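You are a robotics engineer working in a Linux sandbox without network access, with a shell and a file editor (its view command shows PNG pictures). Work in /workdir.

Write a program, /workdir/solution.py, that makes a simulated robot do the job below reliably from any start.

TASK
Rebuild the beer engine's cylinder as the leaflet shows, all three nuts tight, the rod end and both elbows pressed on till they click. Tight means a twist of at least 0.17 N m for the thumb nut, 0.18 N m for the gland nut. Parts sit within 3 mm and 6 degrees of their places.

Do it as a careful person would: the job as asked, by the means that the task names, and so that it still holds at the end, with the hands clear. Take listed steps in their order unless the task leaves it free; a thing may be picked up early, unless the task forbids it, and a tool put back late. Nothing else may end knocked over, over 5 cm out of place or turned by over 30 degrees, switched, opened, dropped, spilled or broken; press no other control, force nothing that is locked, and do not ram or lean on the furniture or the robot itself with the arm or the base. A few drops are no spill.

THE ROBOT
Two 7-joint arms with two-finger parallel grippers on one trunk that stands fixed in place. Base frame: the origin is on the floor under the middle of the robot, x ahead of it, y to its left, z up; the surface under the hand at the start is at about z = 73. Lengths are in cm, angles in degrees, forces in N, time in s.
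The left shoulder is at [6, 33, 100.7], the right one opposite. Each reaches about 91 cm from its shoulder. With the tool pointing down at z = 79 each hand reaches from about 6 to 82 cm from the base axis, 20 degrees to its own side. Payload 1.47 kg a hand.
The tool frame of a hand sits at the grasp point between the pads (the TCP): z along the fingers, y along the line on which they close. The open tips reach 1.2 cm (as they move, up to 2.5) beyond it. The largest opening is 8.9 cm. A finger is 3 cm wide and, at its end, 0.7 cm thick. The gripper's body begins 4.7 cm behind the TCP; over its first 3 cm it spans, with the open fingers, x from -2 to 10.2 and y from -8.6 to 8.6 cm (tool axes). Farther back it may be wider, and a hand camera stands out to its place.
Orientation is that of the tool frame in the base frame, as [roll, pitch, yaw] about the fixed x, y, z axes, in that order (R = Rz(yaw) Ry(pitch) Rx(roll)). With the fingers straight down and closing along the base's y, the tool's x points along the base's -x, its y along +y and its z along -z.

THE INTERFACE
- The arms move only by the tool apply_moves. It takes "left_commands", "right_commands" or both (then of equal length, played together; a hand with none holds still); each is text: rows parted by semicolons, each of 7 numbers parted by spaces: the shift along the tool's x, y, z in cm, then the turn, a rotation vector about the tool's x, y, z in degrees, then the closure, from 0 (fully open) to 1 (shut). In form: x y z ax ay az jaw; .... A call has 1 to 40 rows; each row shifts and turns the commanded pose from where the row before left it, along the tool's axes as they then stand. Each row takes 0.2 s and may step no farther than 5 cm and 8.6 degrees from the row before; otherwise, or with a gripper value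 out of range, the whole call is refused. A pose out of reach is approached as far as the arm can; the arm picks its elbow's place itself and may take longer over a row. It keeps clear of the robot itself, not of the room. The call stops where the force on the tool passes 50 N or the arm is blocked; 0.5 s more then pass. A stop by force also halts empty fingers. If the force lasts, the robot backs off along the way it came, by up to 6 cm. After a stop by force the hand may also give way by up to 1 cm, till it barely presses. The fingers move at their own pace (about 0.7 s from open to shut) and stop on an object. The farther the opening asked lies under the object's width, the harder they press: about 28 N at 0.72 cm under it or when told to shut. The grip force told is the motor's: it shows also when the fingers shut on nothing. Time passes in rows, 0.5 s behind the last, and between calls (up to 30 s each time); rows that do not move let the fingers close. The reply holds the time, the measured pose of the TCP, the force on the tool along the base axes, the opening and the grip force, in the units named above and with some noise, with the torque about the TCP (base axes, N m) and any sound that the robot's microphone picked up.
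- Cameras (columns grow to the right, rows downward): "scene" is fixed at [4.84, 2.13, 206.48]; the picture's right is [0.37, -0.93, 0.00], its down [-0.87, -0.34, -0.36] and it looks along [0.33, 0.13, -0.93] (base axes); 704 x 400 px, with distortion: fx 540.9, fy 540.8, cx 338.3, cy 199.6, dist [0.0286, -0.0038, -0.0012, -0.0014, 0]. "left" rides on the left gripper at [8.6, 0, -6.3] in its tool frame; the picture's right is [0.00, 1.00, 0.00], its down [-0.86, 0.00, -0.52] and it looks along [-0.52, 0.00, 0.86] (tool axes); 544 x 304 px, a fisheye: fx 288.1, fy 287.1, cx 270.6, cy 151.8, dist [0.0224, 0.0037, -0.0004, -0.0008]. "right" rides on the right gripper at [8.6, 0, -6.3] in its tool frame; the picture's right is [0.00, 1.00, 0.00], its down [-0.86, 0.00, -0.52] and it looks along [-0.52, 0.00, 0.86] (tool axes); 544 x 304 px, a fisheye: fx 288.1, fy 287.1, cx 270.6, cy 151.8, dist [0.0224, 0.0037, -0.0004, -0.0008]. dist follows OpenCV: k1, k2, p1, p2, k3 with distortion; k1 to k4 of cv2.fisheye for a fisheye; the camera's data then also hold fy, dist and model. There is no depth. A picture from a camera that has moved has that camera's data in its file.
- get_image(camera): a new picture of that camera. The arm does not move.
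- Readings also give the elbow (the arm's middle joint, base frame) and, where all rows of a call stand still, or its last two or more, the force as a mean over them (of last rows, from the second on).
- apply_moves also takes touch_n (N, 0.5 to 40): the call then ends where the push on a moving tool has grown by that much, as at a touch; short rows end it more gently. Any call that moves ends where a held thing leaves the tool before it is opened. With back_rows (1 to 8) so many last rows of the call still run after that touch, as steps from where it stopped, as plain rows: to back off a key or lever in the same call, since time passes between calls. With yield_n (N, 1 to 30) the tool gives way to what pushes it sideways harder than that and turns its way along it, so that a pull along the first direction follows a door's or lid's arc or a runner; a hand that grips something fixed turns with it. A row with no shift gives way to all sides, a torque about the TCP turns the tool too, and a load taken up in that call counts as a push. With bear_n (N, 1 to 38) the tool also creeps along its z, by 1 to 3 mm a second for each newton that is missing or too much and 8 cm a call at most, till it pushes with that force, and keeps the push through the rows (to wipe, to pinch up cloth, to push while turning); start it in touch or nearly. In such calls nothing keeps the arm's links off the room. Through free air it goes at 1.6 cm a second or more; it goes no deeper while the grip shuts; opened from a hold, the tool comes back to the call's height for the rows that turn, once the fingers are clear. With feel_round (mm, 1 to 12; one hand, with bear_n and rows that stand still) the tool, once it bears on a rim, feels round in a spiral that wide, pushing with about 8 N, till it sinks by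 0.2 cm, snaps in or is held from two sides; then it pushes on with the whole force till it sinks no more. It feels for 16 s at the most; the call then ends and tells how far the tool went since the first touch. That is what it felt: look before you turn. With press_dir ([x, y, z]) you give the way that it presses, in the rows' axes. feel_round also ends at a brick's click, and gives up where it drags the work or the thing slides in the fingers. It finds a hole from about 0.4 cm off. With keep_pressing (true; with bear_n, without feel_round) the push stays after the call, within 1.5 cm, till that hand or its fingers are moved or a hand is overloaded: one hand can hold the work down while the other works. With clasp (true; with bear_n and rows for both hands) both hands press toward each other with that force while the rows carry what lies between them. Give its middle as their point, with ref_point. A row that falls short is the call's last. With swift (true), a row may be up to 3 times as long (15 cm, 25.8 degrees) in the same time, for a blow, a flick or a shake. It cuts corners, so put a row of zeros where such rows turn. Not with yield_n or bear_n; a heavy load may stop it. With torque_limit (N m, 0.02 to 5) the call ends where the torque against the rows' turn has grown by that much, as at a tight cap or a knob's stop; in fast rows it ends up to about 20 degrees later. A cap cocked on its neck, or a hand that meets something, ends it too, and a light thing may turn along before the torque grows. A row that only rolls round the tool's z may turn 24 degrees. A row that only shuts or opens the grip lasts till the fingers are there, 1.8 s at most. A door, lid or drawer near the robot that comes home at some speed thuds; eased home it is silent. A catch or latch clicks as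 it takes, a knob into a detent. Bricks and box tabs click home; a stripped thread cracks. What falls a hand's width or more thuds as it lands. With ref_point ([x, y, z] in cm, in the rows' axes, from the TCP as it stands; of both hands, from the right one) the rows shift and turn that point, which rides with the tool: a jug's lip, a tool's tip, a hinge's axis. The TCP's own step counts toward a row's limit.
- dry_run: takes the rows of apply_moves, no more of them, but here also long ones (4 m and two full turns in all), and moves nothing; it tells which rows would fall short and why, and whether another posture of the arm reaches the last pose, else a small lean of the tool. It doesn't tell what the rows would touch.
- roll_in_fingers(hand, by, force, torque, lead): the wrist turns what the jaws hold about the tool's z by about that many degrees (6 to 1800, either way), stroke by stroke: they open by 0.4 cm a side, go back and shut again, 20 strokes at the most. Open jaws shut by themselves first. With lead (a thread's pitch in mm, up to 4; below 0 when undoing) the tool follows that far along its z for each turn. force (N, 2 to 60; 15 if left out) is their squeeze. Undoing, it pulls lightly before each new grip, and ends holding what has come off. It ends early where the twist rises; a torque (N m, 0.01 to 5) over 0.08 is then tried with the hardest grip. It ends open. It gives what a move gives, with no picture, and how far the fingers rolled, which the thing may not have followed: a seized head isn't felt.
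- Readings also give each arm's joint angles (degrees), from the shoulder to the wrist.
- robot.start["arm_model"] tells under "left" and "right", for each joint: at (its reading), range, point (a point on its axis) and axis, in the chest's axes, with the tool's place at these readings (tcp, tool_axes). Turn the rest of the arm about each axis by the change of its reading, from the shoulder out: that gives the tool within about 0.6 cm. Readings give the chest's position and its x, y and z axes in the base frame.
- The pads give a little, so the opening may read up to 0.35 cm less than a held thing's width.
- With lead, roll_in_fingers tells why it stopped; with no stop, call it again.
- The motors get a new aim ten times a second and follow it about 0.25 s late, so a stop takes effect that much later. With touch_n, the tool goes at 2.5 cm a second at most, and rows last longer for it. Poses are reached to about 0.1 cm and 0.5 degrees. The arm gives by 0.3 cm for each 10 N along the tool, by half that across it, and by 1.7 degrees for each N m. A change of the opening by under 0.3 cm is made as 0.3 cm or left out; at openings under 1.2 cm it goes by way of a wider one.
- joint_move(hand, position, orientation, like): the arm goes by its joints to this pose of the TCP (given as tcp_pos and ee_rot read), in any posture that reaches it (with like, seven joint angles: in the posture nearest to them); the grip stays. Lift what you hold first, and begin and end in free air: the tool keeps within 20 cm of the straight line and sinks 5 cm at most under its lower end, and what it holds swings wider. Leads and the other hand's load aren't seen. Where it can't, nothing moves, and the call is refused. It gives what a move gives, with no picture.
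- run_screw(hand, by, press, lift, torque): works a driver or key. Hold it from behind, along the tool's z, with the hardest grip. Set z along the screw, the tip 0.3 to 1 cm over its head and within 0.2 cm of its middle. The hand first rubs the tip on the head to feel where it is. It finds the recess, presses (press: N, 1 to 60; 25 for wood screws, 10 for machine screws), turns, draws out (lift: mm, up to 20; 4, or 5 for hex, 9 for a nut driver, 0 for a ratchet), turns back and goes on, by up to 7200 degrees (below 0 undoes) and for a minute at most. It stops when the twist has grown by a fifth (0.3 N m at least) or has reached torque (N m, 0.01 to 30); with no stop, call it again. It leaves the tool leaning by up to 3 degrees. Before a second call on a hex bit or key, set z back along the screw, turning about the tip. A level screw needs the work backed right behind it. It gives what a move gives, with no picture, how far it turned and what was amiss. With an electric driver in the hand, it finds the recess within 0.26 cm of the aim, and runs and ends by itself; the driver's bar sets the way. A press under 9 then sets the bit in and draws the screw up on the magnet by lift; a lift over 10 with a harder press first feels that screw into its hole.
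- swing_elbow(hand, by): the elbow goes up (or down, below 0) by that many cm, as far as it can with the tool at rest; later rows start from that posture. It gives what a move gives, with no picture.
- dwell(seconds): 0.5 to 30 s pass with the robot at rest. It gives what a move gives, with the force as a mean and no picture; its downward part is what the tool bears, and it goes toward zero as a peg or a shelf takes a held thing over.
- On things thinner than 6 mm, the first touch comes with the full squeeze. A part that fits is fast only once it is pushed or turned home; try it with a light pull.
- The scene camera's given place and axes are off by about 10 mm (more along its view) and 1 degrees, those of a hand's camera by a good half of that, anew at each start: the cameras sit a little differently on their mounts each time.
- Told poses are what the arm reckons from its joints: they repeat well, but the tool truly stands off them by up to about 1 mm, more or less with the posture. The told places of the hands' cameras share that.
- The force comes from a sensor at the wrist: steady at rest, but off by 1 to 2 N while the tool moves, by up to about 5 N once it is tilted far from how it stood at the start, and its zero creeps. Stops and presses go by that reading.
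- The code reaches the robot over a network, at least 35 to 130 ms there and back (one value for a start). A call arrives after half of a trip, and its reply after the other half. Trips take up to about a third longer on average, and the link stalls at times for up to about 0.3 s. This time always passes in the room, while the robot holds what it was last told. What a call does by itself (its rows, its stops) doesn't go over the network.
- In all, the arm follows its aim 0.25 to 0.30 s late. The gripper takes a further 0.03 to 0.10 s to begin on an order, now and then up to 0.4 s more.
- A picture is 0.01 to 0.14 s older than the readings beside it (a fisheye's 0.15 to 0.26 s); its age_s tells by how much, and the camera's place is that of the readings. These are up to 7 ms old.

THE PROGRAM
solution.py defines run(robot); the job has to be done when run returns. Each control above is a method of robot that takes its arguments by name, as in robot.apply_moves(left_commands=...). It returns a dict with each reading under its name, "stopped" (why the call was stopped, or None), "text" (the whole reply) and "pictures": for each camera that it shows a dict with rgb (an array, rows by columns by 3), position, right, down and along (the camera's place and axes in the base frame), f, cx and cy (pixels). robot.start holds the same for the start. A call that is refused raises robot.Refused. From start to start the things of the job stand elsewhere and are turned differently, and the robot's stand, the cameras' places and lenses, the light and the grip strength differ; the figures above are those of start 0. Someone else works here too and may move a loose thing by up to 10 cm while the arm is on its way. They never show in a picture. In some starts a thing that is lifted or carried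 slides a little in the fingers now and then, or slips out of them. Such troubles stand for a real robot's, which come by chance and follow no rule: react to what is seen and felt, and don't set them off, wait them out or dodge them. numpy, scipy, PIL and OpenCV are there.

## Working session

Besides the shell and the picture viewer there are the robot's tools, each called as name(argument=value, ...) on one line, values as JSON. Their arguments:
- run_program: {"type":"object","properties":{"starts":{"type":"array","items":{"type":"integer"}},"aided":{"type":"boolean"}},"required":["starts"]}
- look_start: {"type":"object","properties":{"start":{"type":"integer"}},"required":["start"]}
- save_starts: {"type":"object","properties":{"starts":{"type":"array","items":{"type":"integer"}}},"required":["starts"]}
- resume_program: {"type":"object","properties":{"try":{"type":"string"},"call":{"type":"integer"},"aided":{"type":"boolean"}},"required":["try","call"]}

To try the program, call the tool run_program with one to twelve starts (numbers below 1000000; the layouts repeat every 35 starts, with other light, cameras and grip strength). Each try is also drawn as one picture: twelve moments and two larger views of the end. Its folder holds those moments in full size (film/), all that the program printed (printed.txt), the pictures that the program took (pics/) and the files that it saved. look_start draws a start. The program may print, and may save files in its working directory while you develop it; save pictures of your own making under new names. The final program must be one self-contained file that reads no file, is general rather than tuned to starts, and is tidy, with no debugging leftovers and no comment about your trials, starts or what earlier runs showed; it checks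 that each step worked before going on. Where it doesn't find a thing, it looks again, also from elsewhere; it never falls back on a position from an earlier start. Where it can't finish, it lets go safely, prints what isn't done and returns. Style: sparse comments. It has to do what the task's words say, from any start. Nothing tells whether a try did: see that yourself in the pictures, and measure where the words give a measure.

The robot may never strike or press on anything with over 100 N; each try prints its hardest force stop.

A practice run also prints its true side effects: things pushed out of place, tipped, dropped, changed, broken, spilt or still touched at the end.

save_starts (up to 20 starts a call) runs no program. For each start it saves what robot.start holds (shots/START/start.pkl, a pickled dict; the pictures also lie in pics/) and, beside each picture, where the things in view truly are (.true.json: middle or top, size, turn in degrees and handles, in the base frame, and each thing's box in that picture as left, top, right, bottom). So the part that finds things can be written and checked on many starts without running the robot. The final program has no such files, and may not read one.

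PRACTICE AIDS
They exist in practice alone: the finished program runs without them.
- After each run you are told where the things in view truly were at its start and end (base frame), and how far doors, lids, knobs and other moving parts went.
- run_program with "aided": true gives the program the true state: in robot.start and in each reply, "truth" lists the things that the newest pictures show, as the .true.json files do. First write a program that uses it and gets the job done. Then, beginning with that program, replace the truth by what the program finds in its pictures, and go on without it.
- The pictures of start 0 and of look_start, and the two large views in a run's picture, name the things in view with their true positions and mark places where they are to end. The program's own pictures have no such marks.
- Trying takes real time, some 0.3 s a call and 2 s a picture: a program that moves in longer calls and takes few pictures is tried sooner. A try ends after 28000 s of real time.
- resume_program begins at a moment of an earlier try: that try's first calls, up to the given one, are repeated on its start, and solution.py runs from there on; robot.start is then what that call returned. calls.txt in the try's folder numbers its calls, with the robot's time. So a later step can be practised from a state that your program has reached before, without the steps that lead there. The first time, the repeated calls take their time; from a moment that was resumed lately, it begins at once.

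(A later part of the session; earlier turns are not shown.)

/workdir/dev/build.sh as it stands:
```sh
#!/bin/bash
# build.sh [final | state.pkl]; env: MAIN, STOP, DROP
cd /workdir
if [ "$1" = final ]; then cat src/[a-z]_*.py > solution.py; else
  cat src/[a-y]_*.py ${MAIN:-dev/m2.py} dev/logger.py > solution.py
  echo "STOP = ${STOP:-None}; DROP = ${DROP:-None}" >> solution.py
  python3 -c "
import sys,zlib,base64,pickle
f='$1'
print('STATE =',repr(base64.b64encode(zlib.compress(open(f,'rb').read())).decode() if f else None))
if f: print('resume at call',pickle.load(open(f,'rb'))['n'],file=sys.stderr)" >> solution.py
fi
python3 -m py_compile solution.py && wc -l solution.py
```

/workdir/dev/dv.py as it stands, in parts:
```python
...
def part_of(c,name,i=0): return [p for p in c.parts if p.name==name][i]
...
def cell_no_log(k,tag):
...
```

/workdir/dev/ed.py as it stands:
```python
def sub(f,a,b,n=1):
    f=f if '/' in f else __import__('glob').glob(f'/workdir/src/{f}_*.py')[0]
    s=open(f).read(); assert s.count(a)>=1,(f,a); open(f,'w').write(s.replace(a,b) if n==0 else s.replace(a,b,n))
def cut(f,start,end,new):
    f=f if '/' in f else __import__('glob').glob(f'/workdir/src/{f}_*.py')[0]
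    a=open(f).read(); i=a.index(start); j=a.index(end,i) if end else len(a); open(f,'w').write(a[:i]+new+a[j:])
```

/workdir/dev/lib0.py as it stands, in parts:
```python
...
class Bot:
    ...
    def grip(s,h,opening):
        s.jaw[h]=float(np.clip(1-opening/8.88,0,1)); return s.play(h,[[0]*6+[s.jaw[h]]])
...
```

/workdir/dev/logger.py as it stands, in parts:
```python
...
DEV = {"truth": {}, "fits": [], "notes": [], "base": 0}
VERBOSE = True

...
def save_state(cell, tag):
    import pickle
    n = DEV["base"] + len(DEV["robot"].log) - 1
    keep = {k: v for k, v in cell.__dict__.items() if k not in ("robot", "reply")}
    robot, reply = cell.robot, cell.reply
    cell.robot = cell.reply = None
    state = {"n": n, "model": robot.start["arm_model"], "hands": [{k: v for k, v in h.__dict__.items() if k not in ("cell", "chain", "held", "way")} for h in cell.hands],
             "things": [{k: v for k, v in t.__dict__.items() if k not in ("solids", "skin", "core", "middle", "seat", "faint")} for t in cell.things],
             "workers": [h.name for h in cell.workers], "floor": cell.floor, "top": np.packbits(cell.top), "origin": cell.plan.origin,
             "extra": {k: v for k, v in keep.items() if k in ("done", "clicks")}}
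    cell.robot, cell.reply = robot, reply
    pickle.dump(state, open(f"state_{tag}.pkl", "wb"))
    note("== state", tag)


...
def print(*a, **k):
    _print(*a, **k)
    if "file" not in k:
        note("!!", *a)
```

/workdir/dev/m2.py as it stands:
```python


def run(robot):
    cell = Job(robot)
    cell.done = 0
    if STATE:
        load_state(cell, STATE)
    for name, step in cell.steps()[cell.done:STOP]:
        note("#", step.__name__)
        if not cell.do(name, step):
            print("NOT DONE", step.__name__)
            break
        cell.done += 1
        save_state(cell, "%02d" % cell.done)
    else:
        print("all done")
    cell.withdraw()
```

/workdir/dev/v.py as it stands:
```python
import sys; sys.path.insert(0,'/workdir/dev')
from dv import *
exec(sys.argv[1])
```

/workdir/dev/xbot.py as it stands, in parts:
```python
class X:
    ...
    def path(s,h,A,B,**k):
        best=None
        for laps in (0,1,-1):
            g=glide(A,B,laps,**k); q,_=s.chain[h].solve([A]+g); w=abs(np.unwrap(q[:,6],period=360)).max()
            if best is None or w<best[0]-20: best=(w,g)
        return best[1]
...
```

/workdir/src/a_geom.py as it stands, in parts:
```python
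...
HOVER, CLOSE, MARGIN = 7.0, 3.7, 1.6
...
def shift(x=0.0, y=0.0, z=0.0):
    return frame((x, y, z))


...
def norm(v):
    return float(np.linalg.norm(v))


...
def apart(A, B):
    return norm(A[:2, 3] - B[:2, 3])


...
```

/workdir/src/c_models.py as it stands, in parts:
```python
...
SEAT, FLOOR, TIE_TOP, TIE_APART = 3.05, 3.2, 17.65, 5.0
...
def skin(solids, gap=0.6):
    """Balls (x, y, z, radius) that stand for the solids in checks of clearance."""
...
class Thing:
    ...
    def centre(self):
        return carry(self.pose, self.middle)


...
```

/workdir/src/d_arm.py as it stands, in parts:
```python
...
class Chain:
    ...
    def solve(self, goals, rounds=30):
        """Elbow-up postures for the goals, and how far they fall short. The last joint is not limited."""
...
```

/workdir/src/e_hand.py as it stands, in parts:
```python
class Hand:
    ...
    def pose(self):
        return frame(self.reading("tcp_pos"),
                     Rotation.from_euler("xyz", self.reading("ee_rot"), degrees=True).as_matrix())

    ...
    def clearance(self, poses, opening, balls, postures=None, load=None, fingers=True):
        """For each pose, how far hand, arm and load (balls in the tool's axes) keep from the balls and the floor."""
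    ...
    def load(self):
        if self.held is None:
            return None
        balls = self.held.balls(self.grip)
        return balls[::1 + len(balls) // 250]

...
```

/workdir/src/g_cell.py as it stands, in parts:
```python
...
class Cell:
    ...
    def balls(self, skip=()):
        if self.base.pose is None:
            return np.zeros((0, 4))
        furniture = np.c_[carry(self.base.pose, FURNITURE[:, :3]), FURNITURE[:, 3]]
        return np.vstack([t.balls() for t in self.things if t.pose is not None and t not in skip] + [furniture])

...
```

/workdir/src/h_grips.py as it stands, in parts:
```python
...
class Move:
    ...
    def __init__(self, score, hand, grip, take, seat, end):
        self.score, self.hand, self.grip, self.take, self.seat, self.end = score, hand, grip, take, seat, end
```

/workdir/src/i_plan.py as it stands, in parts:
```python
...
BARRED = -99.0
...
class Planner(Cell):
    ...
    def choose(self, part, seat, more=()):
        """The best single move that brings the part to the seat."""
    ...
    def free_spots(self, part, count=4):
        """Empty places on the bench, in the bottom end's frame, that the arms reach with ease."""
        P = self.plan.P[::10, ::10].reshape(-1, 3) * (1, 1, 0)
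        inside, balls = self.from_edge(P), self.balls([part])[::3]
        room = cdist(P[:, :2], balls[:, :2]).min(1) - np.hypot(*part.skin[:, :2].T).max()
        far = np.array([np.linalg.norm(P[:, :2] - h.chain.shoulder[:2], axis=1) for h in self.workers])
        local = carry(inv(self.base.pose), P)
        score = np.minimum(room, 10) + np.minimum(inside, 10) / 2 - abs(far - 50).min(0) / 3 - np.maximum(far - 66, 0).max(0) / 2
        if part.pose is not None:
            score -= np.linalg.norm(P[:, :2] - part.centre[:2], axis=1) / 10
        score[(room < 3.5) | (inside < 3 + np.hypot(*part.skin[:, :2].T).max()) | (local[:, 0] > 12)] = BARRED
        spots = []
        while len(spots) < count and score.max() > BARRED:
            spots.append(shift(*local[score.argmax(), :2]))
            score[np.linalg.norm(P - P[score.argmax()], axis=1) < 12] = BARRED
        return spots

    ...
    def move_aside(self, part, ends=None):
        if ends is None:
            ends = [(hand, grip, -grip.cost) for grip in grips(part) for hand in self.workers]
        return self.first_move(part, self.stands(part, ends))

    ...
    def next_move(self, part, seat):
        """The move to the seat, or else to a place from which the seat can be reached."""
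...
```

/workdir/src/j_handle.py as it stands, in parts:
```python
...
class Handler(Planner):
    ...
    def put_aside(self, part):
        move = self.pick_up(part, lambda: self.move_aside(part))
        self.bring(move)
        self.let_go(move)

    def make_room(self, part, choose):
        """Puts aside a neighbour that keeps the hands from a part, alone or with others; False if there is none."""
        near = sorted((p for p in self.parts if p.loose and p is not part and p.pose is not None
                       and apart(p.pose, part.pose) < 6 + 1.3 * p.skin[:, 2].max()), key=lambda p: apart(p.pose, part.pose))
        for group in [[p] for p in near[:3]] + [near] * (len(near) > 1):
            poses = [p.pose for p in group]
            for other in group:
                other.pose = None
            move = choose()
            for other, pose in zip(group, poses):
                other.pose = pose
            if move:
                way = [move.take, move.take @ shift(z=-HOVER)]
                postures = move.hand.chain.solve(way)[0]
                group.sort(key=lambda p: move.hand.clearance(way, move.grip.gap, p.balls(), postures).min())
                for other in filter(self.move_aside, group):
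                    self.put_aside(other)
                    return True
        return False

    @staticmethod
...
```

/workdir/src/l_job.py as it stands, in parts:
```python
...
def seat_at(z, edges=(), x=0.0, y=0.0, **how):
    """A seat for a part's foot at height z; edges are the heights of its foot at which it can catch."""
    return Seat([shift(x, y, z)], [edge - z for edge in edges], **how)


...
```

```bash
cd /workdir && cat > /tmp/t1.py <<'EOF'
c=cell_no_log('046_start2035','02')
v=part_of(c,'inlet valve'); v.pose=pickle.load(open('/tmp/vp.pkl','rb'))
seat=seat_at(1.8, [FLOOR], force=24)
near=sorted((p for p in c.parts if p.loose and p is not v and apart(p.pose,v.pose)<6+1.3*p.skin[:,2].max()),key=lambda p:apart(p.pose,v.pose))
print([(p.name,p.centre.round(1)) for p in near], [h.name for h in c.workers])
poses=[p.pose for p in near]
for p in near: p.pose=None
t=time.time(); m=c.next_move(v,seat); print(time.time()-t)
for p,T in zip(near,poses): p.pose=T
print(m.take, m.hand.name)
way=[m.take,m.take@shift(z=-HOVER)]; q=m.hand.chain.solve(way)[0]
for p in near: print(p.name, m.hand.clearance(way,m.grip.gap,p.balls(),q))
pi=part_of(c,'piston'); pi.pose=c.base.pose@shift(-10,30)
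print('moved',m.hand.clearance(way,m.grip.gap,pi.balls(),q), pi.centre)
t=time.time(); a=c.move_aside(part_of(c,'barrel')); print(a and (a.end[:3,3],a.score), time.time()-t)
t=time.time(); print(c.next_move(v,seat), time.time()-t)
EOF
python3 dev/v.py "$(cat /tmp/t1.py)"; cat src/e_hand.py
```

```text
[('barrel', array([77.2, 17. , 78.9])), ('piston', array([67.1, 28.1, 83.5]))] ['left', 'right']
29.763649463653564
[[ 0.824 -0.417  0.384 84.147]
 [-0.378 -0.909 -0.176 20.458]
 [ 0.423  0.    -0.906 76.065]
 [ 0.     0.     0.     1.   ]] left
barrel [-1.741 -1.017]
piston [-4.24   1.491]
moved [-3.144  3.   ] [55.776 26.996 83.541]
(array([-20.,  24.,   0.]), np.float64(6.306588398162955)) 1.2342734336853027
None 27.221461534500122


class Hand:
    """One arm with its gripper and camera."""

    def __init__(self, cell, name, model, chest):
        self.cell, self.name = cell, name
        self.side = 1 if name == "left" else -1
        self.chain = Chain(model, chest)
        self.asked = WIDEST
        self.mount, self.glare = np.zeros(6), 0.0
        self.base = None
        self.held, self.way, self.grip, self.clasp = None, None, None, 0.0
        self.idle_force, self.idle_moment = np.zeros(3), np.zeros(3)
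        self.missed = []
        self.aim = self.pose

    def reading(self, what):
        return np.array(self.cell.reply[f"{self.name}_{what}"], float)

    @property
    def pose(self):
        return frame(self.reading("tcp_pos"),
                     Rotation.from_euler("xyz", self.reading("ee_rot"), degrees=True).as_matrix())

    @property
    def opening(self):
        return float(self.reading("opening"))

    @property
    def force(self):
        return self.reading("mean force" if f"{self.name}_mean force" in self.cell.reply else "wrist_force")

    @property
    def push(self):
        return self.force - self.idle_force

    def moment(self, point):
        """The torque of the push about a point."""
        return self.reading("moment") - self.idle_moment + np.cross((self.pose[:3, 3] - point) / 100, self.push)

    @property
    def other(self):
        return next(h for h in self.cell.hands if h is not self)

    def shoot(self):
        picture = self.cell.call("get_image", camera=self.name)["pictures"][self.name]
        return Shot(picture, self.mount, self.pose, self.opening)

    # ---- moving

    def row(self, D=np.eye(4), opening=None):
        opening = self.asked if opening is None else opening
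        return [*D[:3, 3], *turn_of(D[:3, :3]), float(np.clip(1 - opening / WIDEST, 0, 1))]

    def play(self, rows, bound=False, **how):
        """Plays rows and keeps an estimate of the commanded pose; a tool that is bound or pushed stands off it."""
        for i in range(0, len(rows), 40):
            text = "; ".join(" ".join(f"{v:.4f}" for v in row) for row in rows[i:i + 40])
            reply = self.cell.call("apply_moves", **{f"{self.name}_commands": text}, **how)
            for row in rows[i:i + 40]:
                self.aim = self.aim @ frame(row[:3], turn(row[3:6]))
            ended = reply["stopped"] or "out of reach" in reply["text"]
            miss, push = inv(self.aim) @ self.pose, self.push @ self.aim[:3, :3]
            miss[:3, 3] -= GIVE * (push - np.clip(push, -2, 2)) * (not ended)
            if bound and not ended:
                miss[:3, 3] = 0
            share = 1 if ended or "bear_n" in how or norm(miss[:3, 3]) > 0.25 else 0.35
            self.aim = self.aim @ frame(share * miss[:3, 3], turn(share * turn_of(miss[:3, :3])))
            if ended:
                break
        return reply

    def rows(self, poses, start, opening=None):
        """Rows through the poses. The robot rounds shifts to 0.01 cm, so the rest is carried along."""
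        rows = []
        for T in poses:
            D = inv(start) @ T
            D[:3, 3] = D[:3, 3].round(2)
            rows.append(self.row(D, opening))
            start = frame(carry(start, D[:3, 3]), T[:3, :3])
        return rows

    def follow(self, poses, still=0, **how):
        return self.play(self.rows(poses, self.aim) + [self.row()] * still, **how)

    def go(self, goal, step=2.0, still=1, **how):
        reply = self.follow(glide(self.aim, goal, step=step), still, **how)
        if self.came_free(reply):
            reply = self.follow(glide(self.aim, goal, step=step), still, **how)
        return reply

    def came_free(self, reply):
        """Whether a move ended only because the empty fingers left something that they had touched."""
        return self.held is None and "left the tool" in (reply["stopped"] or "")

    def slide(self, by, step=0.5, still=0, **how):
        """Shifts the commanded pose along a straight line given in the base frame."""
        return self.go(frame(by) @ self.aim, step, still, **how)

    def jaws(self, opening):
        self.asked = float(np.clip(opening, 0, WIDEST))
        return self.play([self.row()])

    def off(self, goal):
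        D = inv(self.pose) @ goal
        return norm(D[:3, 3]), norm(turn_of(D[:3, :3]))

    def settle(self, goal, within=0.06):
        for _ in range(3):
            self.go(goal)
            shifted, turned = self.off(goal)
            if shifted < within and turned < 0.6:
                break

    def tare(self):
        self.play([self.row()] * 3)
        self.idle_force, self.idle_moment = self.force, self.reading("moment")

    def relax(self):
        """Takes back the strain of a push."""
        for _ in range(8):
            if norm(self.push) < 3:
                break
            by = self.push * (0.012, 0.012, 0.022)
            if by[2] > 0:
                by[2] = np.clip(0.8 * (self.pose[2, 3] - self.aim[2, 3]), by[2], 3 * by[2])
            self.slide(by, 1.0, still=2, bound=True)

    def back_off(self, by=HOVER):
        """Draws the empty fingers back; where they catch, they open wider."""
        goal = self.aim @ shift(z=-by)
        for _ in range(3):
            if not self.go(goal, 0.5, still=2, touch_n=6)["stopped"]:
                break
            self.relax()
            self.jaws(self.asked + 0.6)

    def holds(self):
        return self.opening > self.clasp - 0.3 and self.reading("grasp_force") > 1

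    def check_hold(self):
        if self.held and not self.holds():
            raise Trouble(f"the {self.held.name} has left the fingers")

    # ---- planning

    def clearance(self, poses, opening, balls, postures=None, load=None, fingers=True):
        """For each pose, how far hand, arm and load (balls in the tool's axes) keep from the balls and the floor."""
        poses = np.array(poses).reshape(-1, 4, 4)
        corners = hand_corners(opening)
        room = ((poses[:, 2, :3] @ corners[:, :3].T + poses[:, 2, 3:]) - corners[:, 3]).min(1) - self.cell.floor
        for i, T in enumerate(poses):
            P = carry(inv(T), balls[:, :3])
            near = (np.hypot(P[:, 0], P[:, 1]) < 14 + balls[:, 3]) & (abs(P[:, 2] + 13) < 19 + balls[:, 3])
            if near.any():
                d = body_depth(P[near], opening)
                if fingers:
                    d = np.minimum(d, finger_depth(P[near], opening))
                room[i] = min(room[i], (d - balls[near, 3]).min())
            if load is not None:
                near = ((P > load[:, :3].min(0) - 3) & (P < load[:, :3].max(0) + 3)).all(1)
                if near.any():
                    d = cdist(P[near], load[:, :3]) - balls[near, 3:] - load[:, 3]
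                    room[i] = min(room[i], d.min() - 0.15)
        tall = balls[(balls[:, 2] > BENCH + 8) & ((np.arange(len(balls)) % 2 == 0) | (balls[:, 3] > 1))]
        if postures is not None:
            _, points, axes = self.chain.forward(postures)
            for a, b, radius in self.links(poses, points, axes):
                room = np.min([room, np.minimum(a[:, 2], b[:, 2]) - radius - BENCH, self.cell.from_wall(a) - radius], axis=0)
                if len(tall):
                    d = rod_depth(tall[None, :, :3], a[:, None], b[:, None], radius) - tall[:, 3]
                    room = np.minimum(room, d.min(1))
        return np.minimum(room, 3.0)

    @staticmethod
    def links(poses, points, axes):
        wrist, elbow = points[:, 5], points[:, 3]
        return [(carry_all(poses, (0, 0, -24.7)), wrist, 4.8),
                (wrist - 3 * axes[:, 5], wrist + 3 * axes[:, 5], 5.5),
                (wrist, wrist + 0.3 * (elbow - wrist), 7.0),
                (wrist + 0.3 * (elbow - wrist), elbow, 8.5)]

    def column(self):
        """Balls round this arm's shoulder and what carries it."""
        return np.array([(*(self.chain.shoulder + z * UP), 11.0) for z in (4, -3, -10, -17, -24)])

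    def bulk(self):
        """Balls round this hand and arm, for the other hand to keep clear of."""
        T, points, axes = self.chain.forward(self.reading("joint angles")[None])
        balls = [(*carry(T[0], p), 7.5) for p in ((0, 0, -3), (5, 0, -8), (0, 0, -12), (0, 0, -20))]
        for a, b, radius in self.links(T, points, axes) + [(points[:, 0], points[:, 3], 9.0)]:
            balls += [(*(a[0] + t * (b[0] - a[0])), radius) for t in (0, 0.33, 0.67, 1)]
        return np.vstack([balls, self.column()])

    def obstacles(self):
        return np.vstack([self.cell.balls([self.held]), self.other.bulk()])

    def load(self):
        if self.held is None:
            return None
        balls = self.held.balls(self.grip)
        return balls[::1 + len(balls) // 250]

    def passable(self, poses, balls, margin):
        """Whether the arm can go through the poses; margin(poses) is the room that it needs at them."""
        q, short = self.chain.solve(poses)
        roll = np.unwrap(q[:, 6], period=360)
        now = self.reading("joint angles")[6] if poses[0] is self.aim else roll[0]
        roll += 360 * round((now - roll[0]) / 360)
        roll += (now - roll[0]) * np.linspace(1, 0, len(roll))
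        if (abs(roll) > max(168, abs(now) + 1)).any() or (short[1:] > max(0.25, short[0])).any():
            return False
        if (abs(np.diff(q[:, 4])) > 45).any():
            return False
        dense = [T for A, B in zip(poses, poses[1:]) for T in glide(A, B, step=2.1)]
        tips = np.array([T[2, 3] + T[2, 2] * tip_reach(self.opening) - 1.6 * abs(T[2, 0]) for T in dense])
        load = self.load()
        if load is not None:
            tips = np.minimum(tips, [carry(T, load[:, :3])[:, 2].min() for T in dense])
        if (tips < np.minimum(self.cell.floor + margin(dense), min(tips[0], tips[-1])) - 0.1).any():
            return False
        if (self.clearance(poses[1:], self.opening, balls[:0], q[1:]) < margin(poses[1:])).any():
            return False
        for some in (dense[2::4], dense):
            if some and (self.clearance(some, self.opening, balls, load=load) < margin(some)).any():
                return False
        tall = balls[balls[:, 2] > BENCH + 8]
        return (self.clearance(poses[1:], self.opening, tall, q[1:]) >= margin(poses[1:])).all()

    def routes(self, goal):
        """Chains of way points to the goal, the plainest first."""
        start = self.aim
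        low = min(start[2, 3], goal[2, 3])
        headroom = self.cell.headroom() if self.held is None and apart(start, goal) > 8 else 0

        def raised(T, z, pull=0.0):
            p = T[:3, 3].copy()
            p[2] = max(p[2], z)
            p[:2] += pull * unit(self.chain.shoulder[:2] - p[:2])
            return frame(p, T[:3, :3])

        if self.held and goal[2, 3] > start[2, 3] + 6:
            for lift, gap, aside in product((0, 3), (8, 11, 15), (0, 50, -50)):
                beside = frame(goal[:3, 3] + gap * turn((0, 0, aside)) @ unit((start - goal)[:3, 3] * (1, 1, 0)), goal[:3, :3])
                if gap < apart(start, goal):
                    yield [above(start, lift), above(beside, start[2, 3] + lift - goal[2, 3]), beside]
        if low > headroom:
            yield []
        levels = np.r_[low + 1.5, low + 3, BENCH + np.array([9, 14, 20, 26, 32, 38, 44, 50])]
        heights = np.sort(levels[levels > max(low, headroom)])
        for z in heights:
            yield [raised(start, z), raised(goal, z)]
        for pull in (8, 16, -8):
            for z in heights[:-1]:
                yield [raised(start, z), raised(goal, z, pull), raised(goal, z)]
                yield [raised(start, z), raised(start, z, pull), raised(goal, z, pull), raised(goal, z)]
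                yield [raised(start, z - 6), raised(start, z, pull), raised(goal, z, pull), raised(goal, z - 6)]

    def detours(self, goal, balls, margin):
        """Chains of way points from random trees that climb out of tight places at both ends."""
        chance, trees = self.cell.chance, ([[self.aim]], [[goal]])

        def highest(tree):
            return max(tree, key=lambda branch: min(branch[-1][2, 3], BENCH + 36) - len(branch) + chance.normal(0, 4))

        for n in range(700):
            branch = highest(trees[n % 2])
            p, (lean, yaw) = branch[-1][:3, 3], lean_and_yaw(branch[-1])
            stride = chance.uniform(0.2, 1)
            T = tool_pose(p + stride * chance.normal((0, 0, 7), 5), yaw + stride * chance.normal(0, 20),
                          (1 - 0.2 * stride) * lean + stride * chance.normal(0, (14, 14, 0)))
            if self.passable(branch[-1:] + glide(branch[-1], T), balls, margin):
                trees[n % 2].append(branch + [T])
                ways = (branch + [T] + highest(trees[1 - n % 2])[::-1])[1:-1]
                yield ways[::-1] if n % 2 else ways

    def plan(self, goal):
        """Poses to the goal; where an end is tight, the room asked grows with the distance from it if it can."""
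        balls, ends = self.obstacles(), np.array([self.pose, goal])
        tight = self.clearance(ends, self.opening, balls, self.chain.solve(ends)[0], self.load()) - 0.08

        def ample(poses):
            return np.minimum((tight + 0.2 * cdist(np.array(poses)[:, :2, 3], ends[:, :2, 3])).min(1), MARGIN)

        def scant(poses):
            return min(*tight, MARGIN)

        margins = (ample, scant) if tight.min() < MARGIN else (scant,)
        for ways, margin in chain(((ways, margin) for margin in margins for ways in self.routes(goal)),
                                  ((ways, scant) for ways in self.detours(goal, balls, scant))):
            stops = [self.aim] + ways + [goal]
            widest = int(np.argmax([apart(A, B) for A, B in zip(stops, stops[1:])]))
            for laps in (0, 1, -1):
                path = [T for i, (A, B) in enumerate(zip(stops, stops[1:]))
                        if not np.allclose(A, B) or i == widest for T in glide(A, B, laps * (i == widest))]
                if self.passable([self.aim] + path, balls, margin):
                    return path
        return None

    def travel(self, goal):
        """Goes to the goal along a way that keeps clear of everything known."""
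        for _ in range(3):
            path = self.plan(goal)
            if path is None:
                break
            reply = self.follow(path, still=2)
            shifted, turned = self.off(goal)
            self.check_hold()
            if reply["stopped"] and not self.came_free(reply):
                raise Trouble(f"the {self.name} hand was stopped on its way: {reply['stopped']}")
            self.idle_force = self.reading("wrist_force")
            if shifted < 0.6 and turned < 2:
                return self.straighten(goal)
        self.missed.append(goal)
        raise Trouble(f"the {self.name} hand finds no way to {goal[:3, 3].round()}")

    def straighten(self, goal):
        """Brings the elbow back up where the posture has drifted, if the empty hand has room to sway."""
        now = self.reading("joint angles")
        if self.held or abs(now[2]) < 20:
            return
        like = self.chain.solve([self.pose])[0][0]
        postures = np.linspace(now, like, 9)
        poses = self.chain.forward(postures)[0]
        room = min(self.clearance(poses, self.opening, self.obstacles(), postures).min(), poses[:, 2, 3].min() - 3.2 - self.cell.floor)
        if room > 1 and abs(like[6]) < 168 and abs(like[6] - now[6]) < 120:
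            with suppress(self.cell.robot.Refused):
                self.cell.call("joint_move", hand=self.name, position=self.reading("tcp_pos").tolist(),
                               orientation=self.reading("ee_rot").tolist(), like=like.tolist())
                self.aim = self.pose
                self.go(goal, still=2)

    def park(self):
        p = np.r_[self.chain.shoulder[:2] + (24, 10 * self.side), BENCH + 37]
        if norm(self.pose[:3, 3] - p) > 3:
            self.travel(tool_pose(p, 110 * self.side))
        if self.held is None and self.opening < 1:
            self.jaws(3)

    def viewpoints(self, target, ranges, yaws, pitches, aim=0.0):
        """Poses that show the target, aim degrees from the picture's middle toward the fingers; with their room."""
        ray = turn((0, -31.1 - aim, 0)) @ UP
        keys = [(d, yaw, pitch) for d in ranges for yaw in yaws for pitch in pitches]
        poses = []
        for d, yaw, pitch in keys:
            R = (tool_pose((0, 0, 0), yaw) @ spin(y=pitch))[:3, :3]
            poses.append(frame(target - R @ (CAMERA + d * ray), R))
        q, short = self.chain.solve(poses)
        ease = self.chain.ease(q, short)
        good = np.flatnonzero(ease > 0.3)
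        if not len(good):
            return []
        room = self.clearance([poses[i] for i in good], self.opening, self.obstacles(), q[good], self.load())
        return [(keys[i], poses[i], min(ease[i], 1)) for i, r in zip(good, room) if r > 1.8
                and poses[i][2, 3] - 3.2 > self.cell.floor + 1]
```

```bash
cd /workdir && grep -n "tries" src/*.py && sed -n '/^class Thing/,/^def /p' src/*.py | head -70
```

```text
src/c_models.py:94:        self.loose, self.lost, self.shaded, self.seat, self.tries = solids is None, False, False, None, []
src/i_plan.py:43:        return scores - 0.6 * sum(alike(np.array(tools), T) for T in part.tries)
src/j_handle.py:73:        part.tries.append(take)
src/j_handle.py:84:        part.tries.clear()
src/j_handle.py:98:            move = len(part.tries) < 4 and choose()
src/j_handle.py:101:            if not move and not (len(part.tries) < 4 and self.make_room(part, choose)):
src/j_handle.py:492:        part.tries, part.lost = [], True
class Thing:
    def __init__(self, name, solids=None, pose=None, gap=0.6):
        self.name, self.pose = name, pose
        self.solids = SHAPES[name] if solids is None else solids
        self.skin = skin(self.solids, gap)
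        self.middle = (self.skin[:, :3].min(0) + self.skin[:, :3].max(0)) / 2
        spots = np.random.default_rng(0).uniform(self.skin[:, :3].min(0), self.skin[:, :3].max(0), (6000, 3))
        self.core = spots[depth_in(self.solids, spots) < -0.1][:80]
        self.round = name not in ("top end", "inlet elbow", "outlet elbow")
        self.loose, self.lost, self.shaded, self.seat, self.tries = solids is None, False, False, None, []
        self.faint = 0.17 if name == "barrel" else 0.3

    def balls(self, pose=None):
        return np.c_[carry(self.pose if pose is None else pose, self.skin[:, :3]), self.skin[:, 3]]

    def sight(self, shot, relative, screens=()):
        sight = Sight(shot, self.solids, relative, screens)
        if self.name == "barrel":
            sight.image = glassy(shot)
        return sight

    def variants(self, pose, step=15):
        """The poses that look the same as this one; of a lying part only the one with its x upward."""
        if not self.round:
            return [pose]
        if abs(pose[2, 2]) < 0.6:
            return [pose @ spin(z=heading(pose[2]))]
        return [pose @ spin(z=yaw) for yaw in range(0, 360, step)]

    def flip(self):
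        """Swaps the ends of a part that is the same either way up; False for any other."""
        even = self.name in ("barrel seal", "barrel", "piston flap", "rod seal")
        if even:
            self.pose = self.pose @ shift(z=2 * self.middle[2]) @ spin(y=180)
        return even

    @property
    def tilt(self):
        return between(self.pose[:3, 2], UP)

    @property
    def centre(self):
        return carry(self.pose, self.middle)


# ---------------------------------------------------------------- the hand's own shape

FINGER_EDGES = [Wire(np.multiply(a, (1, side, 1)), np.multiply(b, (1, side, 1))) for side in (1, -1) for a, b in (
    ((-1.457, 4.44, -0.58), (-1.457, 4.44, 0.82)), ((-1.1, 4.44, 1.08), (1.0, 4.44, 1.08)),
    ((1.345, 4.72, 1.219), (1.345, 5.06, 1.219)), ((1.45, 5.222, 0.12), (1.45, 5.222, 1.02)))]


def slab(P, low, high):
```

```bash
cd /workdir && cat > /tmp/e.py <<'EOF'
import sys; sys.path.insert(0,'dev')
from ed import *
sub('c', '''        self.loose, self.lost, self.shaded, self.seat, self.tries = solids is None, False, False, None, []
''', '''        self.loose, self.lost, self.shaded = solids is None, False, False
        self.seat, self.planned, self.tries = None, None, []
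''')
sub('h', '''        self.score, self.hand, self.grip, self.take, self.seat, self.end = score, hand, grip, take, seat, end
''', '''        self.score, self.hand, self.grip, self.take, self.seat, self.end = score, hand, grip, take, seat, end

    def hindered(self, balls, room):
        """Whether the balls leave hand and arm less than that room for taking the part."""
        way = [self.take @ shift(z=-back) for back in np.linspace(0, HOVER, 4)]
        postures = self.hand.chain.solve(way)[0]
        free, left = (self.hand.clearance(way, self.grip.gap, some, postures) for some in (balls[:0], balls))
        return (left < np.minimum(free, room)).any()
''')
cut('j', '    def make_room(self', '    @staticmethod\n    def barrel_in_hand', '''    def make_room(self, part, choose):
        """Puts aside the neighbours that keep the hands from a part; False if there are none."""
        near = sorted((p for p in self.parts if p.loose and p is not part and p.pose is not None
                       and apart(p.pose, part.pose) < 6 + 1.3 * p.skin[:, 2].max()), key=lambda p: apart(p.pose, part.pose))
        for group in [[p] for p in near[:3]] + [near] * (len(near) > 1):
            poses, moved = [p.pose for p in group], False
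            for other in group:
                other.pose = None
            part.planned = choose()
            for other, pose in zip(group, poses):
                other.pose = pose
            for other in group[::-1] if part.planned else ():
                if (len(group) == 1 or part.planned.hindered(other.balls(), 0.3)) and self.move_aside(other):
                    self.put_aside(other)
                    moved = True
            if moved:
                return True
        return False

''')
sub('j', '''        part.tries.clear()
''', '''        part.tries, part.planned = [], None
''')
sub('i', '''            spots.append(shift(*local[score.argmax(), :2]))
            score[np.linalg.norm(P - P[score.argmax()], axis=1) < 12] = BARRED
''', '''            spot = shift(*local[score.argmax(), :2])
            hinders = any(p.planned.hindered(part.balls(self.base.pose @ spot), 2) for p in self.parts if p.planned and p is not part)
            score[np.linalg.norm(P - P[score.argmax()], axis=1) < (3 if hinders else 12)] = BARRED
            spots += [spot] * (not hinders)
''')
EOF
python3 /tmp/e.py; sed -n 108,132p src/j_handle.py
sed -i 's/("solids", "skin", "core", "middle", "seat", "faint")/("solids", "skin", "core", "middle", "seat", "faint", "planned")/' dev/logger.py
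cat > /tmp/t1.py <<'EOF'
c=cell_no_log('046_start2035','02')
v=part_of(c,'inlet valve'); v.pose=pickle.load(open('/tmp/vp.pkl','rb'))
seat=seat_at(1.8, [FLOOR], force=24)
def pa(p):
    m=c.move_aside(p); p.pose=c.base.pose@m.end; print('aside',p.name,m.end[:3,3])
c.put_aside=pa
t=time.time(); print(c.make_room(v,lambda:c.next_move(v,seat)), time.time()-t)
t=time.time(); print(c.next_move(v,seat), time.time()-t)
EOF
python3 dev/v.py "$(cat /tmp/t1.py)"
```

```text
        self.let_go(move)

    def make_room(self, part, choose):
        """Puts aside the neighbours that keep the hands from a part; False if there are none."""
        near = sorted((p for p in self.parts if p.loose and p is not part and p.pose is not None
                       and apart(p.pose, part.pose) < 6 + 1.3 * p.skin[:, 2].max()), key=lambda p: apart(p.pose, part.pose))
        for group in [[p] for p in near[:3]] + [near] * (len(near) > 1):
            poses, moved = [p.pose for p in group], False
            for other in group:
                other.pose = None
            part.planned = choose()
            for other, pose in zip(group, poses):
                other.pose = pose
            for other in group[::-1] if part.planned else ():
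                if (len(group) == 1 or part.planned.hindered(other.balls(), 0.3)) and self.move_aside(other):
                    self.put_aside(other)
                    moved = True
            if moved:
                return True
        return False

    @staticmethod
    def barrel_in_hand(shot, grip, pads):
        """How the barrel sits in the fingers, told by its near mouth, where the glass shows best."""
        view, along = inv(shot.place()) @ shot.tool, grip[:3, 2]
aside piston [-20.011  20.      0.   ]
aside barrel [-10.  30.   0.]
True 86.8021912574768
<dv.Move object at 0x7f7be59bb350> 25.3720281124115
```

```bash
cd /workdir && sed -i 's/> 3800:/> CAP:/; s/^VERBOSE = True/VERBOSE = True/' dev/logger.py && sed -i 's/echo "STOP = ${STOP:-None}; DROP = ${DROP:-None}"/echo "STOP = ${STOP:-None}; DROP = ${DROP:-None}; CAP = ${CAP:-3800}"/' dev/build.sh && CAP=700 STOP=3 bash dev/build.sh runs/046_start2035/state_02.pkl && tail -c 300000 solution.py | grep -n "^STOP"; cp -r src dev/keep/v39
```

```text
3214 solution.py
3213:STOP = 3; DROP = None; CAP = 700resume at call 50
```

resume_program(try="046_start2035", call=50, aided=true)

```text
start 2035: the program ran to its end; ended at 519 s after 179 calls; force stops 0; side effects: none; picture: runs/048_start2035/film.png
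truly, at the start (base frame, cm): inlet valve middle [74.5, 24.5, 74.4], turned 147.0 degrees; barrel seal middle [53.2, 1.2, 73.3], turned 34.0 degrees; barrel seal middle [55.0, 12.0, 73.3], turned 84.0 degrees; cylinder barrel middle [77.2, 17.0, 78.9], turned 148.0 degrees; piston middle [67.1, 28.1, 83.5], turned -30.0 degrees; piston flap middle [76.7, -15.0, 73.4], turned -152.0 degrees; top end middle [61.1, -21.5, 75.2], turned 148.0 degrees; rod seal middle [61.9, 15.1, 73.5], turned -5.0 degrees; thumb nut middle [47.9, -20.9, 73.9], turned 154.0 degrees; thumb nut middle [46.2, -16.2, 73.9], turned 99.0 degrees; gland nut middle [47.4, -28.1, 74.0], turned -172.0 degrees; rod end middle [52.1, -9.3, 73.9], turned -128.0 degrees; inlet elbow middle [65.5, 16.5, 73.7], turned 163.0 degrees; outlet elbow middle [72.0, 11.2, 73.7], turned 104.0 degrees
truly, at the end (base frame, cm): inlet valve middle [65.8, -2.9, 76.3], turned -133.0 degrees; barrel seal middle [53.2, 1.2, 73.3], turned 34.0 degrees; barrel seal middle [55.0, 12.0, 73.3], turned 84.0 degrees; cylinder barrel middle [55.8, 27.1, 78.9], turned 133.0 degrees; piston middle [45.8, 16.9, 83.5], turned -45.0 degrees; piston flap middle [76.7, -15.0, 73.4], turned -152.0 degrees; top end middle [61.1, -21.5, 75.2], turned 148.0 degrees; rod seal middle [61.9, 15.1, 73.5], turned -5.0 degrees; thumb nut middle [47.9, -20.9, 73.9], turned 154.0 degrees; thumb nut middle [46.2, -16.2, 73.9], turned 99.0 degrees; gland nut middle [47.4, -28.1, 74.0], turned -172.0 degrees; rod end middle [52.1, -9.3, 73.9], turned -128.0 degrees; inlet elbow middle [65.5, 16.5, 73.7], turned 163.0 degrees; outlet elbow middle [72.0, 11.2, 73.7], turned 104.0 degrees
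valve: the barrel has left the fingers
all done
real 485 cpu 250
```

```bash
cd /workdir && bash dev/build.sh final && python3 - <<'EOF'
import ast,re,collections
src=open('/workdir/solution.py').read()
t=ast.parse(src)
words=collections.Counter(re.findall(r'[A-Za-z_][A-Za-z_0-9]*',src))
names=set()
for n in ast.walk(t):
    if isinstance(n,(ast.FunctionDef,ast.ClassDef)): names.add(n.name)
    if isinstance(n,ast.Name) and isinstance(n.ctx,ast.Store): names.add(n.id)
    if isinstance(n,ast.Attribute) and isinstance(n.ctx,ast.Store): names.add(n.attr)
    if isinstance(n,ast.alias): names.add((n.asname or n.name))
print('once:',[n for n in names if words[n]==1])
loads=collections.Counter(n.attr for n in ast.walk(t) if isinstance(n,ast.Attribute) and isinstance(n.ctx,ast.Load))
print('attr never read:',{n.attr for n in ast.walk(t) if isinstance(n,ast.Attribute) and isinstance(n.ctx,ast.Store) and not loads[n.attr]})
for f in ast.walk(t):
    if isinstance(f,ast.FunctionDef):
        st={n.id for n in ast.walk(f) if isinstance(n,ast.Name) and isinstance(n.ctx,ast.Store)}|{a.arg for a in f.args.args}
        ld={n.id for n in ast.walk(f) if isinstance(n,ast.Name) and isinstance(n.ctx,ast.Load)}
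        u=st-ld-{'_','self'}
        if u: print(f.name,u)
print(max(map(len,src.split('\n'))), sum(len(l)>125 for l in src.split('\n')))
EOF
grep -n "#" solution.py | grep -v "^.*# ------"; grep -n "print\|open(\|truth\|pickle" solution.py; head -40 solution.py
```

```text
2987 solution.py
once: ['at_height', 'run']
attr never read: {'shares'}
bench_top {'seen'}
edges {'eye'}
edges {'eye'}
scant {'poses'}
135 20
419:# The bottom end's frame lies on the bench under the cylinder's axis, with the IN tab toward -x.
448:# The wall behind the bench, and generous balls round its lamps and round the side table.
726:    # ---- moving
822:    # ---- planning
2311:                # A slide along the line of sight is unsure, so the stem goes in as deep as the fingers allow.
2544:        # A lying part only rolls when it is drawn across its axis, unless it is held down by its spout.
2602:        # What sticks on the piston rod takes the piston along, which is felt only sideways.
2683:            # Slipping pads pass on a twist that swells and fades with each facet, so the strokes end at changing angles.
2959:                print(f"{step.__name__}: {trouble}")
2987:    print("Not done: " + ", ".join(step.__name__ for _, step in steps) if steps else "The cylinder is rebuilt.")
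"""Rebuilds the beer engine's cylinder. Lengths in cm, angles in degrees, base frame."""
import math
from contextlib import suppress
from itertools import chain, islice, product

import cv2
import numpy as np
from scipy.spatial.distance import cdist
from scipy.spatial.transform import Rotation

HANDS = ("left", "right")
UP = np.array([0.0, 0.0, 1.0])
DOWN = np.diag([-1.0, 1.0, -1.0])
WIDEST = 8.88
CAMERA = np.array([8.6, 0.0, -6.3])
HOVER, CLOSE, MARGIN = 7.0, 3.7, 1.6
GIVE = np.array([0.015, 0.015, 0.03])


class Trouble(Exception):
    """A step did not work."""


# ---------------------------------------------------------------- frames

def turn(v):
    return cv2.Rodrigues(np.radians(np.asarray(v, float)))[0]


def turn_of(R):
    return Rotation.from_matrix(R).as_rotvec(degrees=True)


def frame(p=(0, 0, 0), R=None):
    T = np.eye(4)
    T[:3, 3] = p
    if R is not None:
        T[:3, :3] = R
    return T
```

```bash
cd /workdir && cat src/b_shot.py src/k_nuts.py; sed -n '/^def bench_top/,/^def /p' src/f_find.py
```

```text
# ---------------------------------------------------------------- pictures

def glare(picture):
    """From 0 for a well exposed picture to 1 for one that is washed out."""
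    return ramp(np.mean(picture["rgb"][..., 1] > 250), 0.12, 0.5)


class Shot:
    """A picture, with the told place of its camera and of the tool that carries it."""

    def __init__(self, picture, mount, tool=None, opening=WIDEST):
        self.rgb = np.ascontiguousarray(picture["rgb"])
        self.smooth = cv2.GaussianBlur(self.rgb.astype(np.float32), (0, 0), 0.6)
        axes = np.stack([picture[k] for k in ("right", "down", "along")], 1)
        u, _, v = np.linalg.svd(axes)
        self.told = frame(picture["position"], u @ v)
        self.mount, self.tool, self.opening, self.glare = mount, tool, opening, glare(picture)
        self.focal = np.array([picture["f"], picture.get("fy", picture["f"])])
        self.centre = np.array([picture["cx"], picture["cy"]])
        self.dist = np.array(picture.get("dist", [0] * 5), float)
        self.fisheye = picture.get("model") == "fisheye"
        self.size = np.array(self.rgb.shape[1::-1])
        self.blind = np.zeros(self.rgb.shape[:2], np.uint8)
        if tool is not None:
            self.mask_fingers()

    def place(self, mount=None):
        m = self.mount if mount is None else mount
        return self.told @ frame(m[:3], turn(m[3:]))

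    def lens(self, Q):
        x, y, z = np.moveaxis(Q, -1, 0)
        k = self.dist
        if self.fisheye:
            r = np.hypot(x, y) + 1e-12
            t = np.arctan2(r, z)
            s = t * (1 + t * t * (k[0] + t * t * (k[1] + t * t * (k[2] + t * t * k[3])))) / r
            s = np.where(t < 1.45, s, 9 / r)
            return self.centre + self.focal * np.stack([x * s, y * s], -1)
        z = np.maximum(z, 0.8 * np.hypot(x, y) + 1e-9)
        x, y = x / z, y / z
        q = x * x + y * y
        s = 1 + q * (k[0] + q * (k[1] + q * k[4]))
        return self.centre + self.focal * np.stack([x * s + 2 * k[2] * x * y + k[3] * (q + 2 * x * x),
                                                    y * s + k[2] * (q + 2 * y * y) + 2 * k[3] * x * y], -1)

    def pixel(self, P):
        return self.lens(carry(inv(self.place()), P))

    def ray(self, uv):
        uv = np.asarray(uv, float)
        K = np.array([[self.focal[0], 0, self.centre[0]], [0, self.focal[1], self.centre[1]], [0, 0, 1]])
        undo = cv2.fisheye.undistortPoints if self.fisheye else cv2.undistortPoints
        n = undo(uv.reshape(-1, 1, 2), K, self.dist).reshape(-1, 2)
        return unit(np.c_[n, np.ones(len(n))] @ self.place()[:3, :3].T).reshape(uv.shape[:-1] + (3,))

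    def at_height(self, uv, z):
        eye, d = self.place()[:3, 3], self.ray(uv)
        return eye + d * (z - eye[2]) / np.minimum(d[..., 2:], -1e-3)

    def mask_fingers(self):
        self.blind[:] = 0
        for corners in finger_hulls(self.opening):
            t = np.linspace(0, 1, 5)[:, None, None, None]
            dense = (corners[:, None] * t + corners[None] * (1 - t)).reshape(-1, 3)
            uv = self.pixel(carry(self.tool, dense))
            cv2.fillConvexPoly(self.blind, cv2.convexHull(np.round(uv).astype(np.int32)), 1)
        grow = 5 if self.mount.any() else 45
        self.blind = cv2.dilate(self.blind, np.ones((grow, grow), np.uint8))

    def mask_sheet(self, pose, low, high):
        """Leaves out what an upright rectangle (in the yz plane of pose) covers."""
        Y, Z = np.meshgrid(np.linspace(low[0], high[0], 16), np.linspace(low[1], high[1], 12))
        uv = self.pixel(carry(pose, np.stack([0 * Y, Y, Z], -1)))
        for quad in np.stack([uv[:-1, :-1], uv[1:, :-1], uv[1:, 1:], uv[:-1, 1:]], 2).reshape(-1, 4, 2):
            if np.ptp(quad, axis=0).max() < 200:
                cv2.fillConvexPoly(self.blind, np.round(quad).astype(np.int32), 1)

    def mask_thing(self, thing):
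        """Leaves out what a thing covers."""
        for solid in (s for s in thing.solids if not isinstance(s, Mouth)):
            uv = self.pixel(carry(thing.pose, skin([solid])[:, :3]))
            uv = uv[(abs(uv - self.centre) < self.size).all(1)]
            if len(uv):
                cv2.fillConvexPoly(self.blind, cv2.convexHull(np.round(uv).astype(np.int32)), 1)

    def sees(self, uv, border=2):
        inside = ((uv >= border) & (uv <= self.size - 1 - border)).all(-1)
        u, v = np.moveaxis(np.clip(np.round(uv), 0, self.size - 1).astype(int), -1, 0)
        return inside & (self.blind[v, u] == 0)


def sample(image, uv):
    flat = uv.reshape(len(uv), -1, 2).astype(np.float32)
    out = cv2.remap(image, flat[..., 0], flat[..., 1], cv2.INTER_LINEAR, borderMode=cv2.BORDER_REPLICATE)
    return out.reshape(uv.shape[:-1] + image.shape[2:])


def tip_reach(opening):
    """How far the finger tips stand beyond the TCP."""
    return math.sqrt(5.5 ** 2 - (opening / 2 - 0.9) ** 2) - 2.99


def finger_hulls(opening):
    tip, half = tip_reach(opening), opening / 2
    pad = [(x, half + y, tip - z) for x in (-1.6, 1.6) for y, z in ((0, 0), (0.75, 0), (0, 4.0), (1.35, 4.0))]
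    link = [(x, half + y, tip - z) for x in (-1.6, 1.6) for y, z in ((0.2, 3.6), (1.8, 3.6), (-1, 7), (3.6, 6.5))]
    return [np.array(h) * (1, side, 1) for h in (pad, link) for side in (-1, 1)]


# ---------------------------------------------------------------- fitting models to edges

class Sight:
    """A body in a shot. relative(x) gives the body's pose in the camera's axes for parameters x."""

    def __init__(self, shot, solids, relative, screens=(), clear=False, masked=True):
        self.shot, self.image, self.solids, self.relative = shot, shot.smooth, solids, relative
        self.screens, self.clear, self.masked = screens, clear, masked

    def outline(self, x):
        shot, T = self.shot, self.relative(x)
        eye = inv(T)[:3, 3]
        step = max(0.08, 3.0 * norm(eye) / shot.focal[0])
        parts = [s.edges(eye, step) for s in self.solids]
        P, tangent = np.vstack([p for p, _ in parts]), np.vstack([t for _, t in parts])
        uv = shot.lens(carry(T, P))
        keep = shot.sees(uv, 3) if self.masked else ((uv > 3) & (uv < shot.size - 4)).all(1)
        P, tangent, uv = P[keep], tangent[keep], uv[keep]
        keep = np.ones(len(P), bool)
        if len(P) and not self.clear:
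            keep &= ~hidden(self.solids, P, eye)
        keep[keep] = ~screened(self.screens, carry(shot.place() @ T, P[keep]), shot.place()[:3, 3])
        self.P, tangent, self.uv = P[keep], tangent[keep], uv[keep]
        self.along = unit(shot.lens(carry(T, self.P + 0.01 * tangent)) - self.uv)
        self.normal = self.along[:, ::-1] * (1, -1)

    def profiles(self, reach):
        """The strength of the colour step at half-pixel offsets across each outline point."""
        offsets = np.arange(-reach - 1, reach + 1.01, 0.5)
        line = self.uv[:, None] + offsets[:, None] * self.normal[:, None]
        colour = sum(sample(self.image, line + k * self.along[:, None]) for k in (-1, 0, 1)) / 3
        step = np.linalg.norm(colour[:, 2:] - colour[:, :-2], axis=2)
        return offsets[1:-1], step, step / (colour[:, 1:-1].mean(2) + 40)

    def match(self, x, reach):
        self.outline(x)
        if not len(self.P):
            self.target, self.weight = self.uv, np.zeros(0)
            return
        offsets, step, contrast = self.profiles(reach)
        a, b, c = step[:, :-2], step[:, 1:-1], step[:, 2:]
        offsets, contrast = offsets[1:-1], contrast[:, 1:-1]
        merit = ((b >= a) & (b > c)) * np.sqrt(contrast) * np.exp(-0.6 * (offsets / reach) ** 2)
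        i, j = np.arange(len(b)), merit.argmax(1)
        a, b, c = a[i, j], b[i, j], c[i, j]
        offset = offsets[j] + 0.25 * np.clip((c - a) / (2 * b - a - c + 1e-6), -1, 1)
        self.target = self.uv + offset[:, None] * self.normal
        self.weight = (merit[i, j] > 0) * np.clip((contrast[i, j] - 0.025) / 0.08, 0, 1)

    def misses(self, x):
        return ((self.shot.lens(carry(self.relative(x), self.P)) - self.target) * self.normal).sum(1)


class Fit:
    """Gauss-Newton on the edges of several sights, with a Gaussian prior of the given spread."""

    def __init__(self, sights, start, spread, reaches=(5, 4, 3, 2, 2, 1.5), centre=None, matched=False):
        x, spread = np.array(start, float), np.array(spread, float)
        centre = x.copy() if centre is None else np.array(centre, float)
        free = np.flatnonzero(spread > 0)
        stiff = 1 / spread[free] ** 2
        for reach in reaches:
            for s in () if matched else sights:
                s.match(x, reach)
            weight = np.concatenate([s.weight for s in sights])
            miss = np.concatenate([s.misses(x) for s in sights])
            J = np.stack([np.concatenate([s.misses(x + 1e-3 * np.eye(len(x))[k]) for s in sights]) - miss
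                          for k in free], 1) * 1e3
            d = np.zeros(len(free))
            for scale in (0.6, 0.4, 0.3, 0.3):
                w = 0.5 * weight / (1 + ((miss + J @ d) / (scale * reach)) ** 2) ** 2
                H = (J.T * w) @ J + np.diag(stiff)
                d = -np.linalg.solve(H, (J.T * w) @ miss + stiff * (x - centre)[free])
            x[free] += d
        self.x, self.count = x, len(miss)
        self.error = np.zeros(len(x))
        self.error[free] = np.sqrt(np.diag(np.linalg.inv(H)))
        self.shares = [float(np.mean(s.weight * (abs(s.misses(x)) < 0.9))) if len(s.weight) else 0.0 for s in sights]
        self.share = float(np.mean(weight * (abs(miss + J @ d) < 0.9))) if len(miss) else 0.0


# ---------------------------------------------------------------- turning nuts

BEARING, ENOUGH, TIGHT = 0.12, 0.2, 0.25


class Winder:
    """Turns the nut that a hand holds clockwise, in strokes about the nut's upright axis."""

    def __init__(self, move, goal, lead):
        self.hand, self.grip, self.span, self.lead = move.hand, move.grip, max(move.seat.rolls), lead
        self.axis = frame((goal @ self.hand.grip)[:3, 3])
        self.start = inv(self.axis) @ above(goal, self.hand.aim[2, 3] - goal[2, 3])
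        self.roll = self.turned = 0.0
        self.strokes = 0

    def pose(self, roll, turned):
        return self.axis @ shift(z=-min(self.lead * turned / 360, 0.6)) @ spin(z=-roll) @ self.start

    def twist(self):
        return self.hand.moment(self.axis[:3, 3])[2]

    def go_back(self, roll):
        hand, slack = self.hand, self.grip.width + 0.7
        rolls = np.linspace(self.roll, roll, 2 + int(abs(self.roll - roll) / 22))[1:]
        poses = [self.pose(roll, self.turned) for roll in rolls]
        rows = [hand.row(opening=slack)] + hand.rows(poses, hand.aim, slack) + [hand.row(opening=slack)]
        if abs(self.grip.pitch) > 10 or self.strokes % 6 == 5:
            hand.play(rows, swift=True)
            rows = hand.rows(poses[-1:], hand.aim, slack)
        hand.play(rows + [hand.row()], bound=True, swift=True)
        hand.check_hold()
        self.roll = roll

    def advance(self, by, **how):
        pace = np.interp(abs(self.grip.pitch), (0, 20), (22, 7.8))
        steps = np.linspace(0, by, 2 + int(by / pace))[1:]
        reply = self.hand.follow([self.pose(self.roll + a, self.turned + a) for a in steps], 1, bound=True,
                                 swift=bool(steps[0] > 7.8), **how)
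        gone = by + wrap(heading(self.pose(self.roll + by, 0)[:3, 1]) - heading(self.hand.pose[:3, 1])) * bool(reply["stopped"])
        self.roll, self.turned = self.roll + gone, self.turned + gone
        self.axis[:2, 3] += 0.008 * self.hand.push[:2] * min(gone / 40, 1)
        return reply

    def wind(self, most):
        """Turns until the nut bears (True) or has gone that many degrees in all."""
        while self.turned < most:
            if self.turned:
                self.go_back(-self.span)
            # Slipping pads pass on a twist that swells and fades with each facet, so the strokes end at changing angles.
            self.strokes += 1
            reply = self.advance(self.span - self.roll - 9 * (self.strokes % 3 == 1) - 18 * (self.strokes % 3 == 2), torque_limit=0.3)
            if reply["stopped"] or self.twist() > BEARING:
                return True
        return False

    def strain(self, wanted):
        """Turns on in small steps; gives the highest twist that the nut has stood."""
        self.go_back(-16)
        highest = 0
        while highest < wanted and self.roll < 16:
            self.advance(4)
            highest = max(highest, self.twist())
        return highest

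    def tighten(self, most):
        """Turns until the nut is tight (True) or has gone that many degrees in all."""
        wanted = TIGHT
        while self.wind(most):
            twist = self.strain(wanted)
            if twist >= wanted:
                return True
            if twist > ENOUGH - 0.03:
                wanted = max(wanted - 0.015, ENOUGH - 0.015)
        return False

    def caught(self):
        """Whether the thread holds against a light pull."""
        hand = self.hand
        before = hand.push[2]
        hand.slide(0.3 * UP, still=2, bound=True)
        holds = hand.push[2] < before - 2.5
        hand.slide(-0.3 * UP, bound=True)
        return holds
def bench_top(shots, plan):
    """Which places of the plan lie on the bench."""
    values, seen = plan.blend(shots, "bench", 0, 90)
    green = cv2.morphologyEx((values > 0.6).astype(np.uint8), cv2.MORPH_OPEN, np.ones((15, 15), np.uint8))
    _, labels, stats, _ = cv2.connectedComponentsWithStats(green)
    hull = cv2.convexHull(cv2.findNonZero((labels == 1 + stats[1:, cv2.CC_STAT_AREA].argmax()).astype(np.uint8)))
    return cv2.fillConvexPoly(np.zeros_like(green), hull, 1)
```

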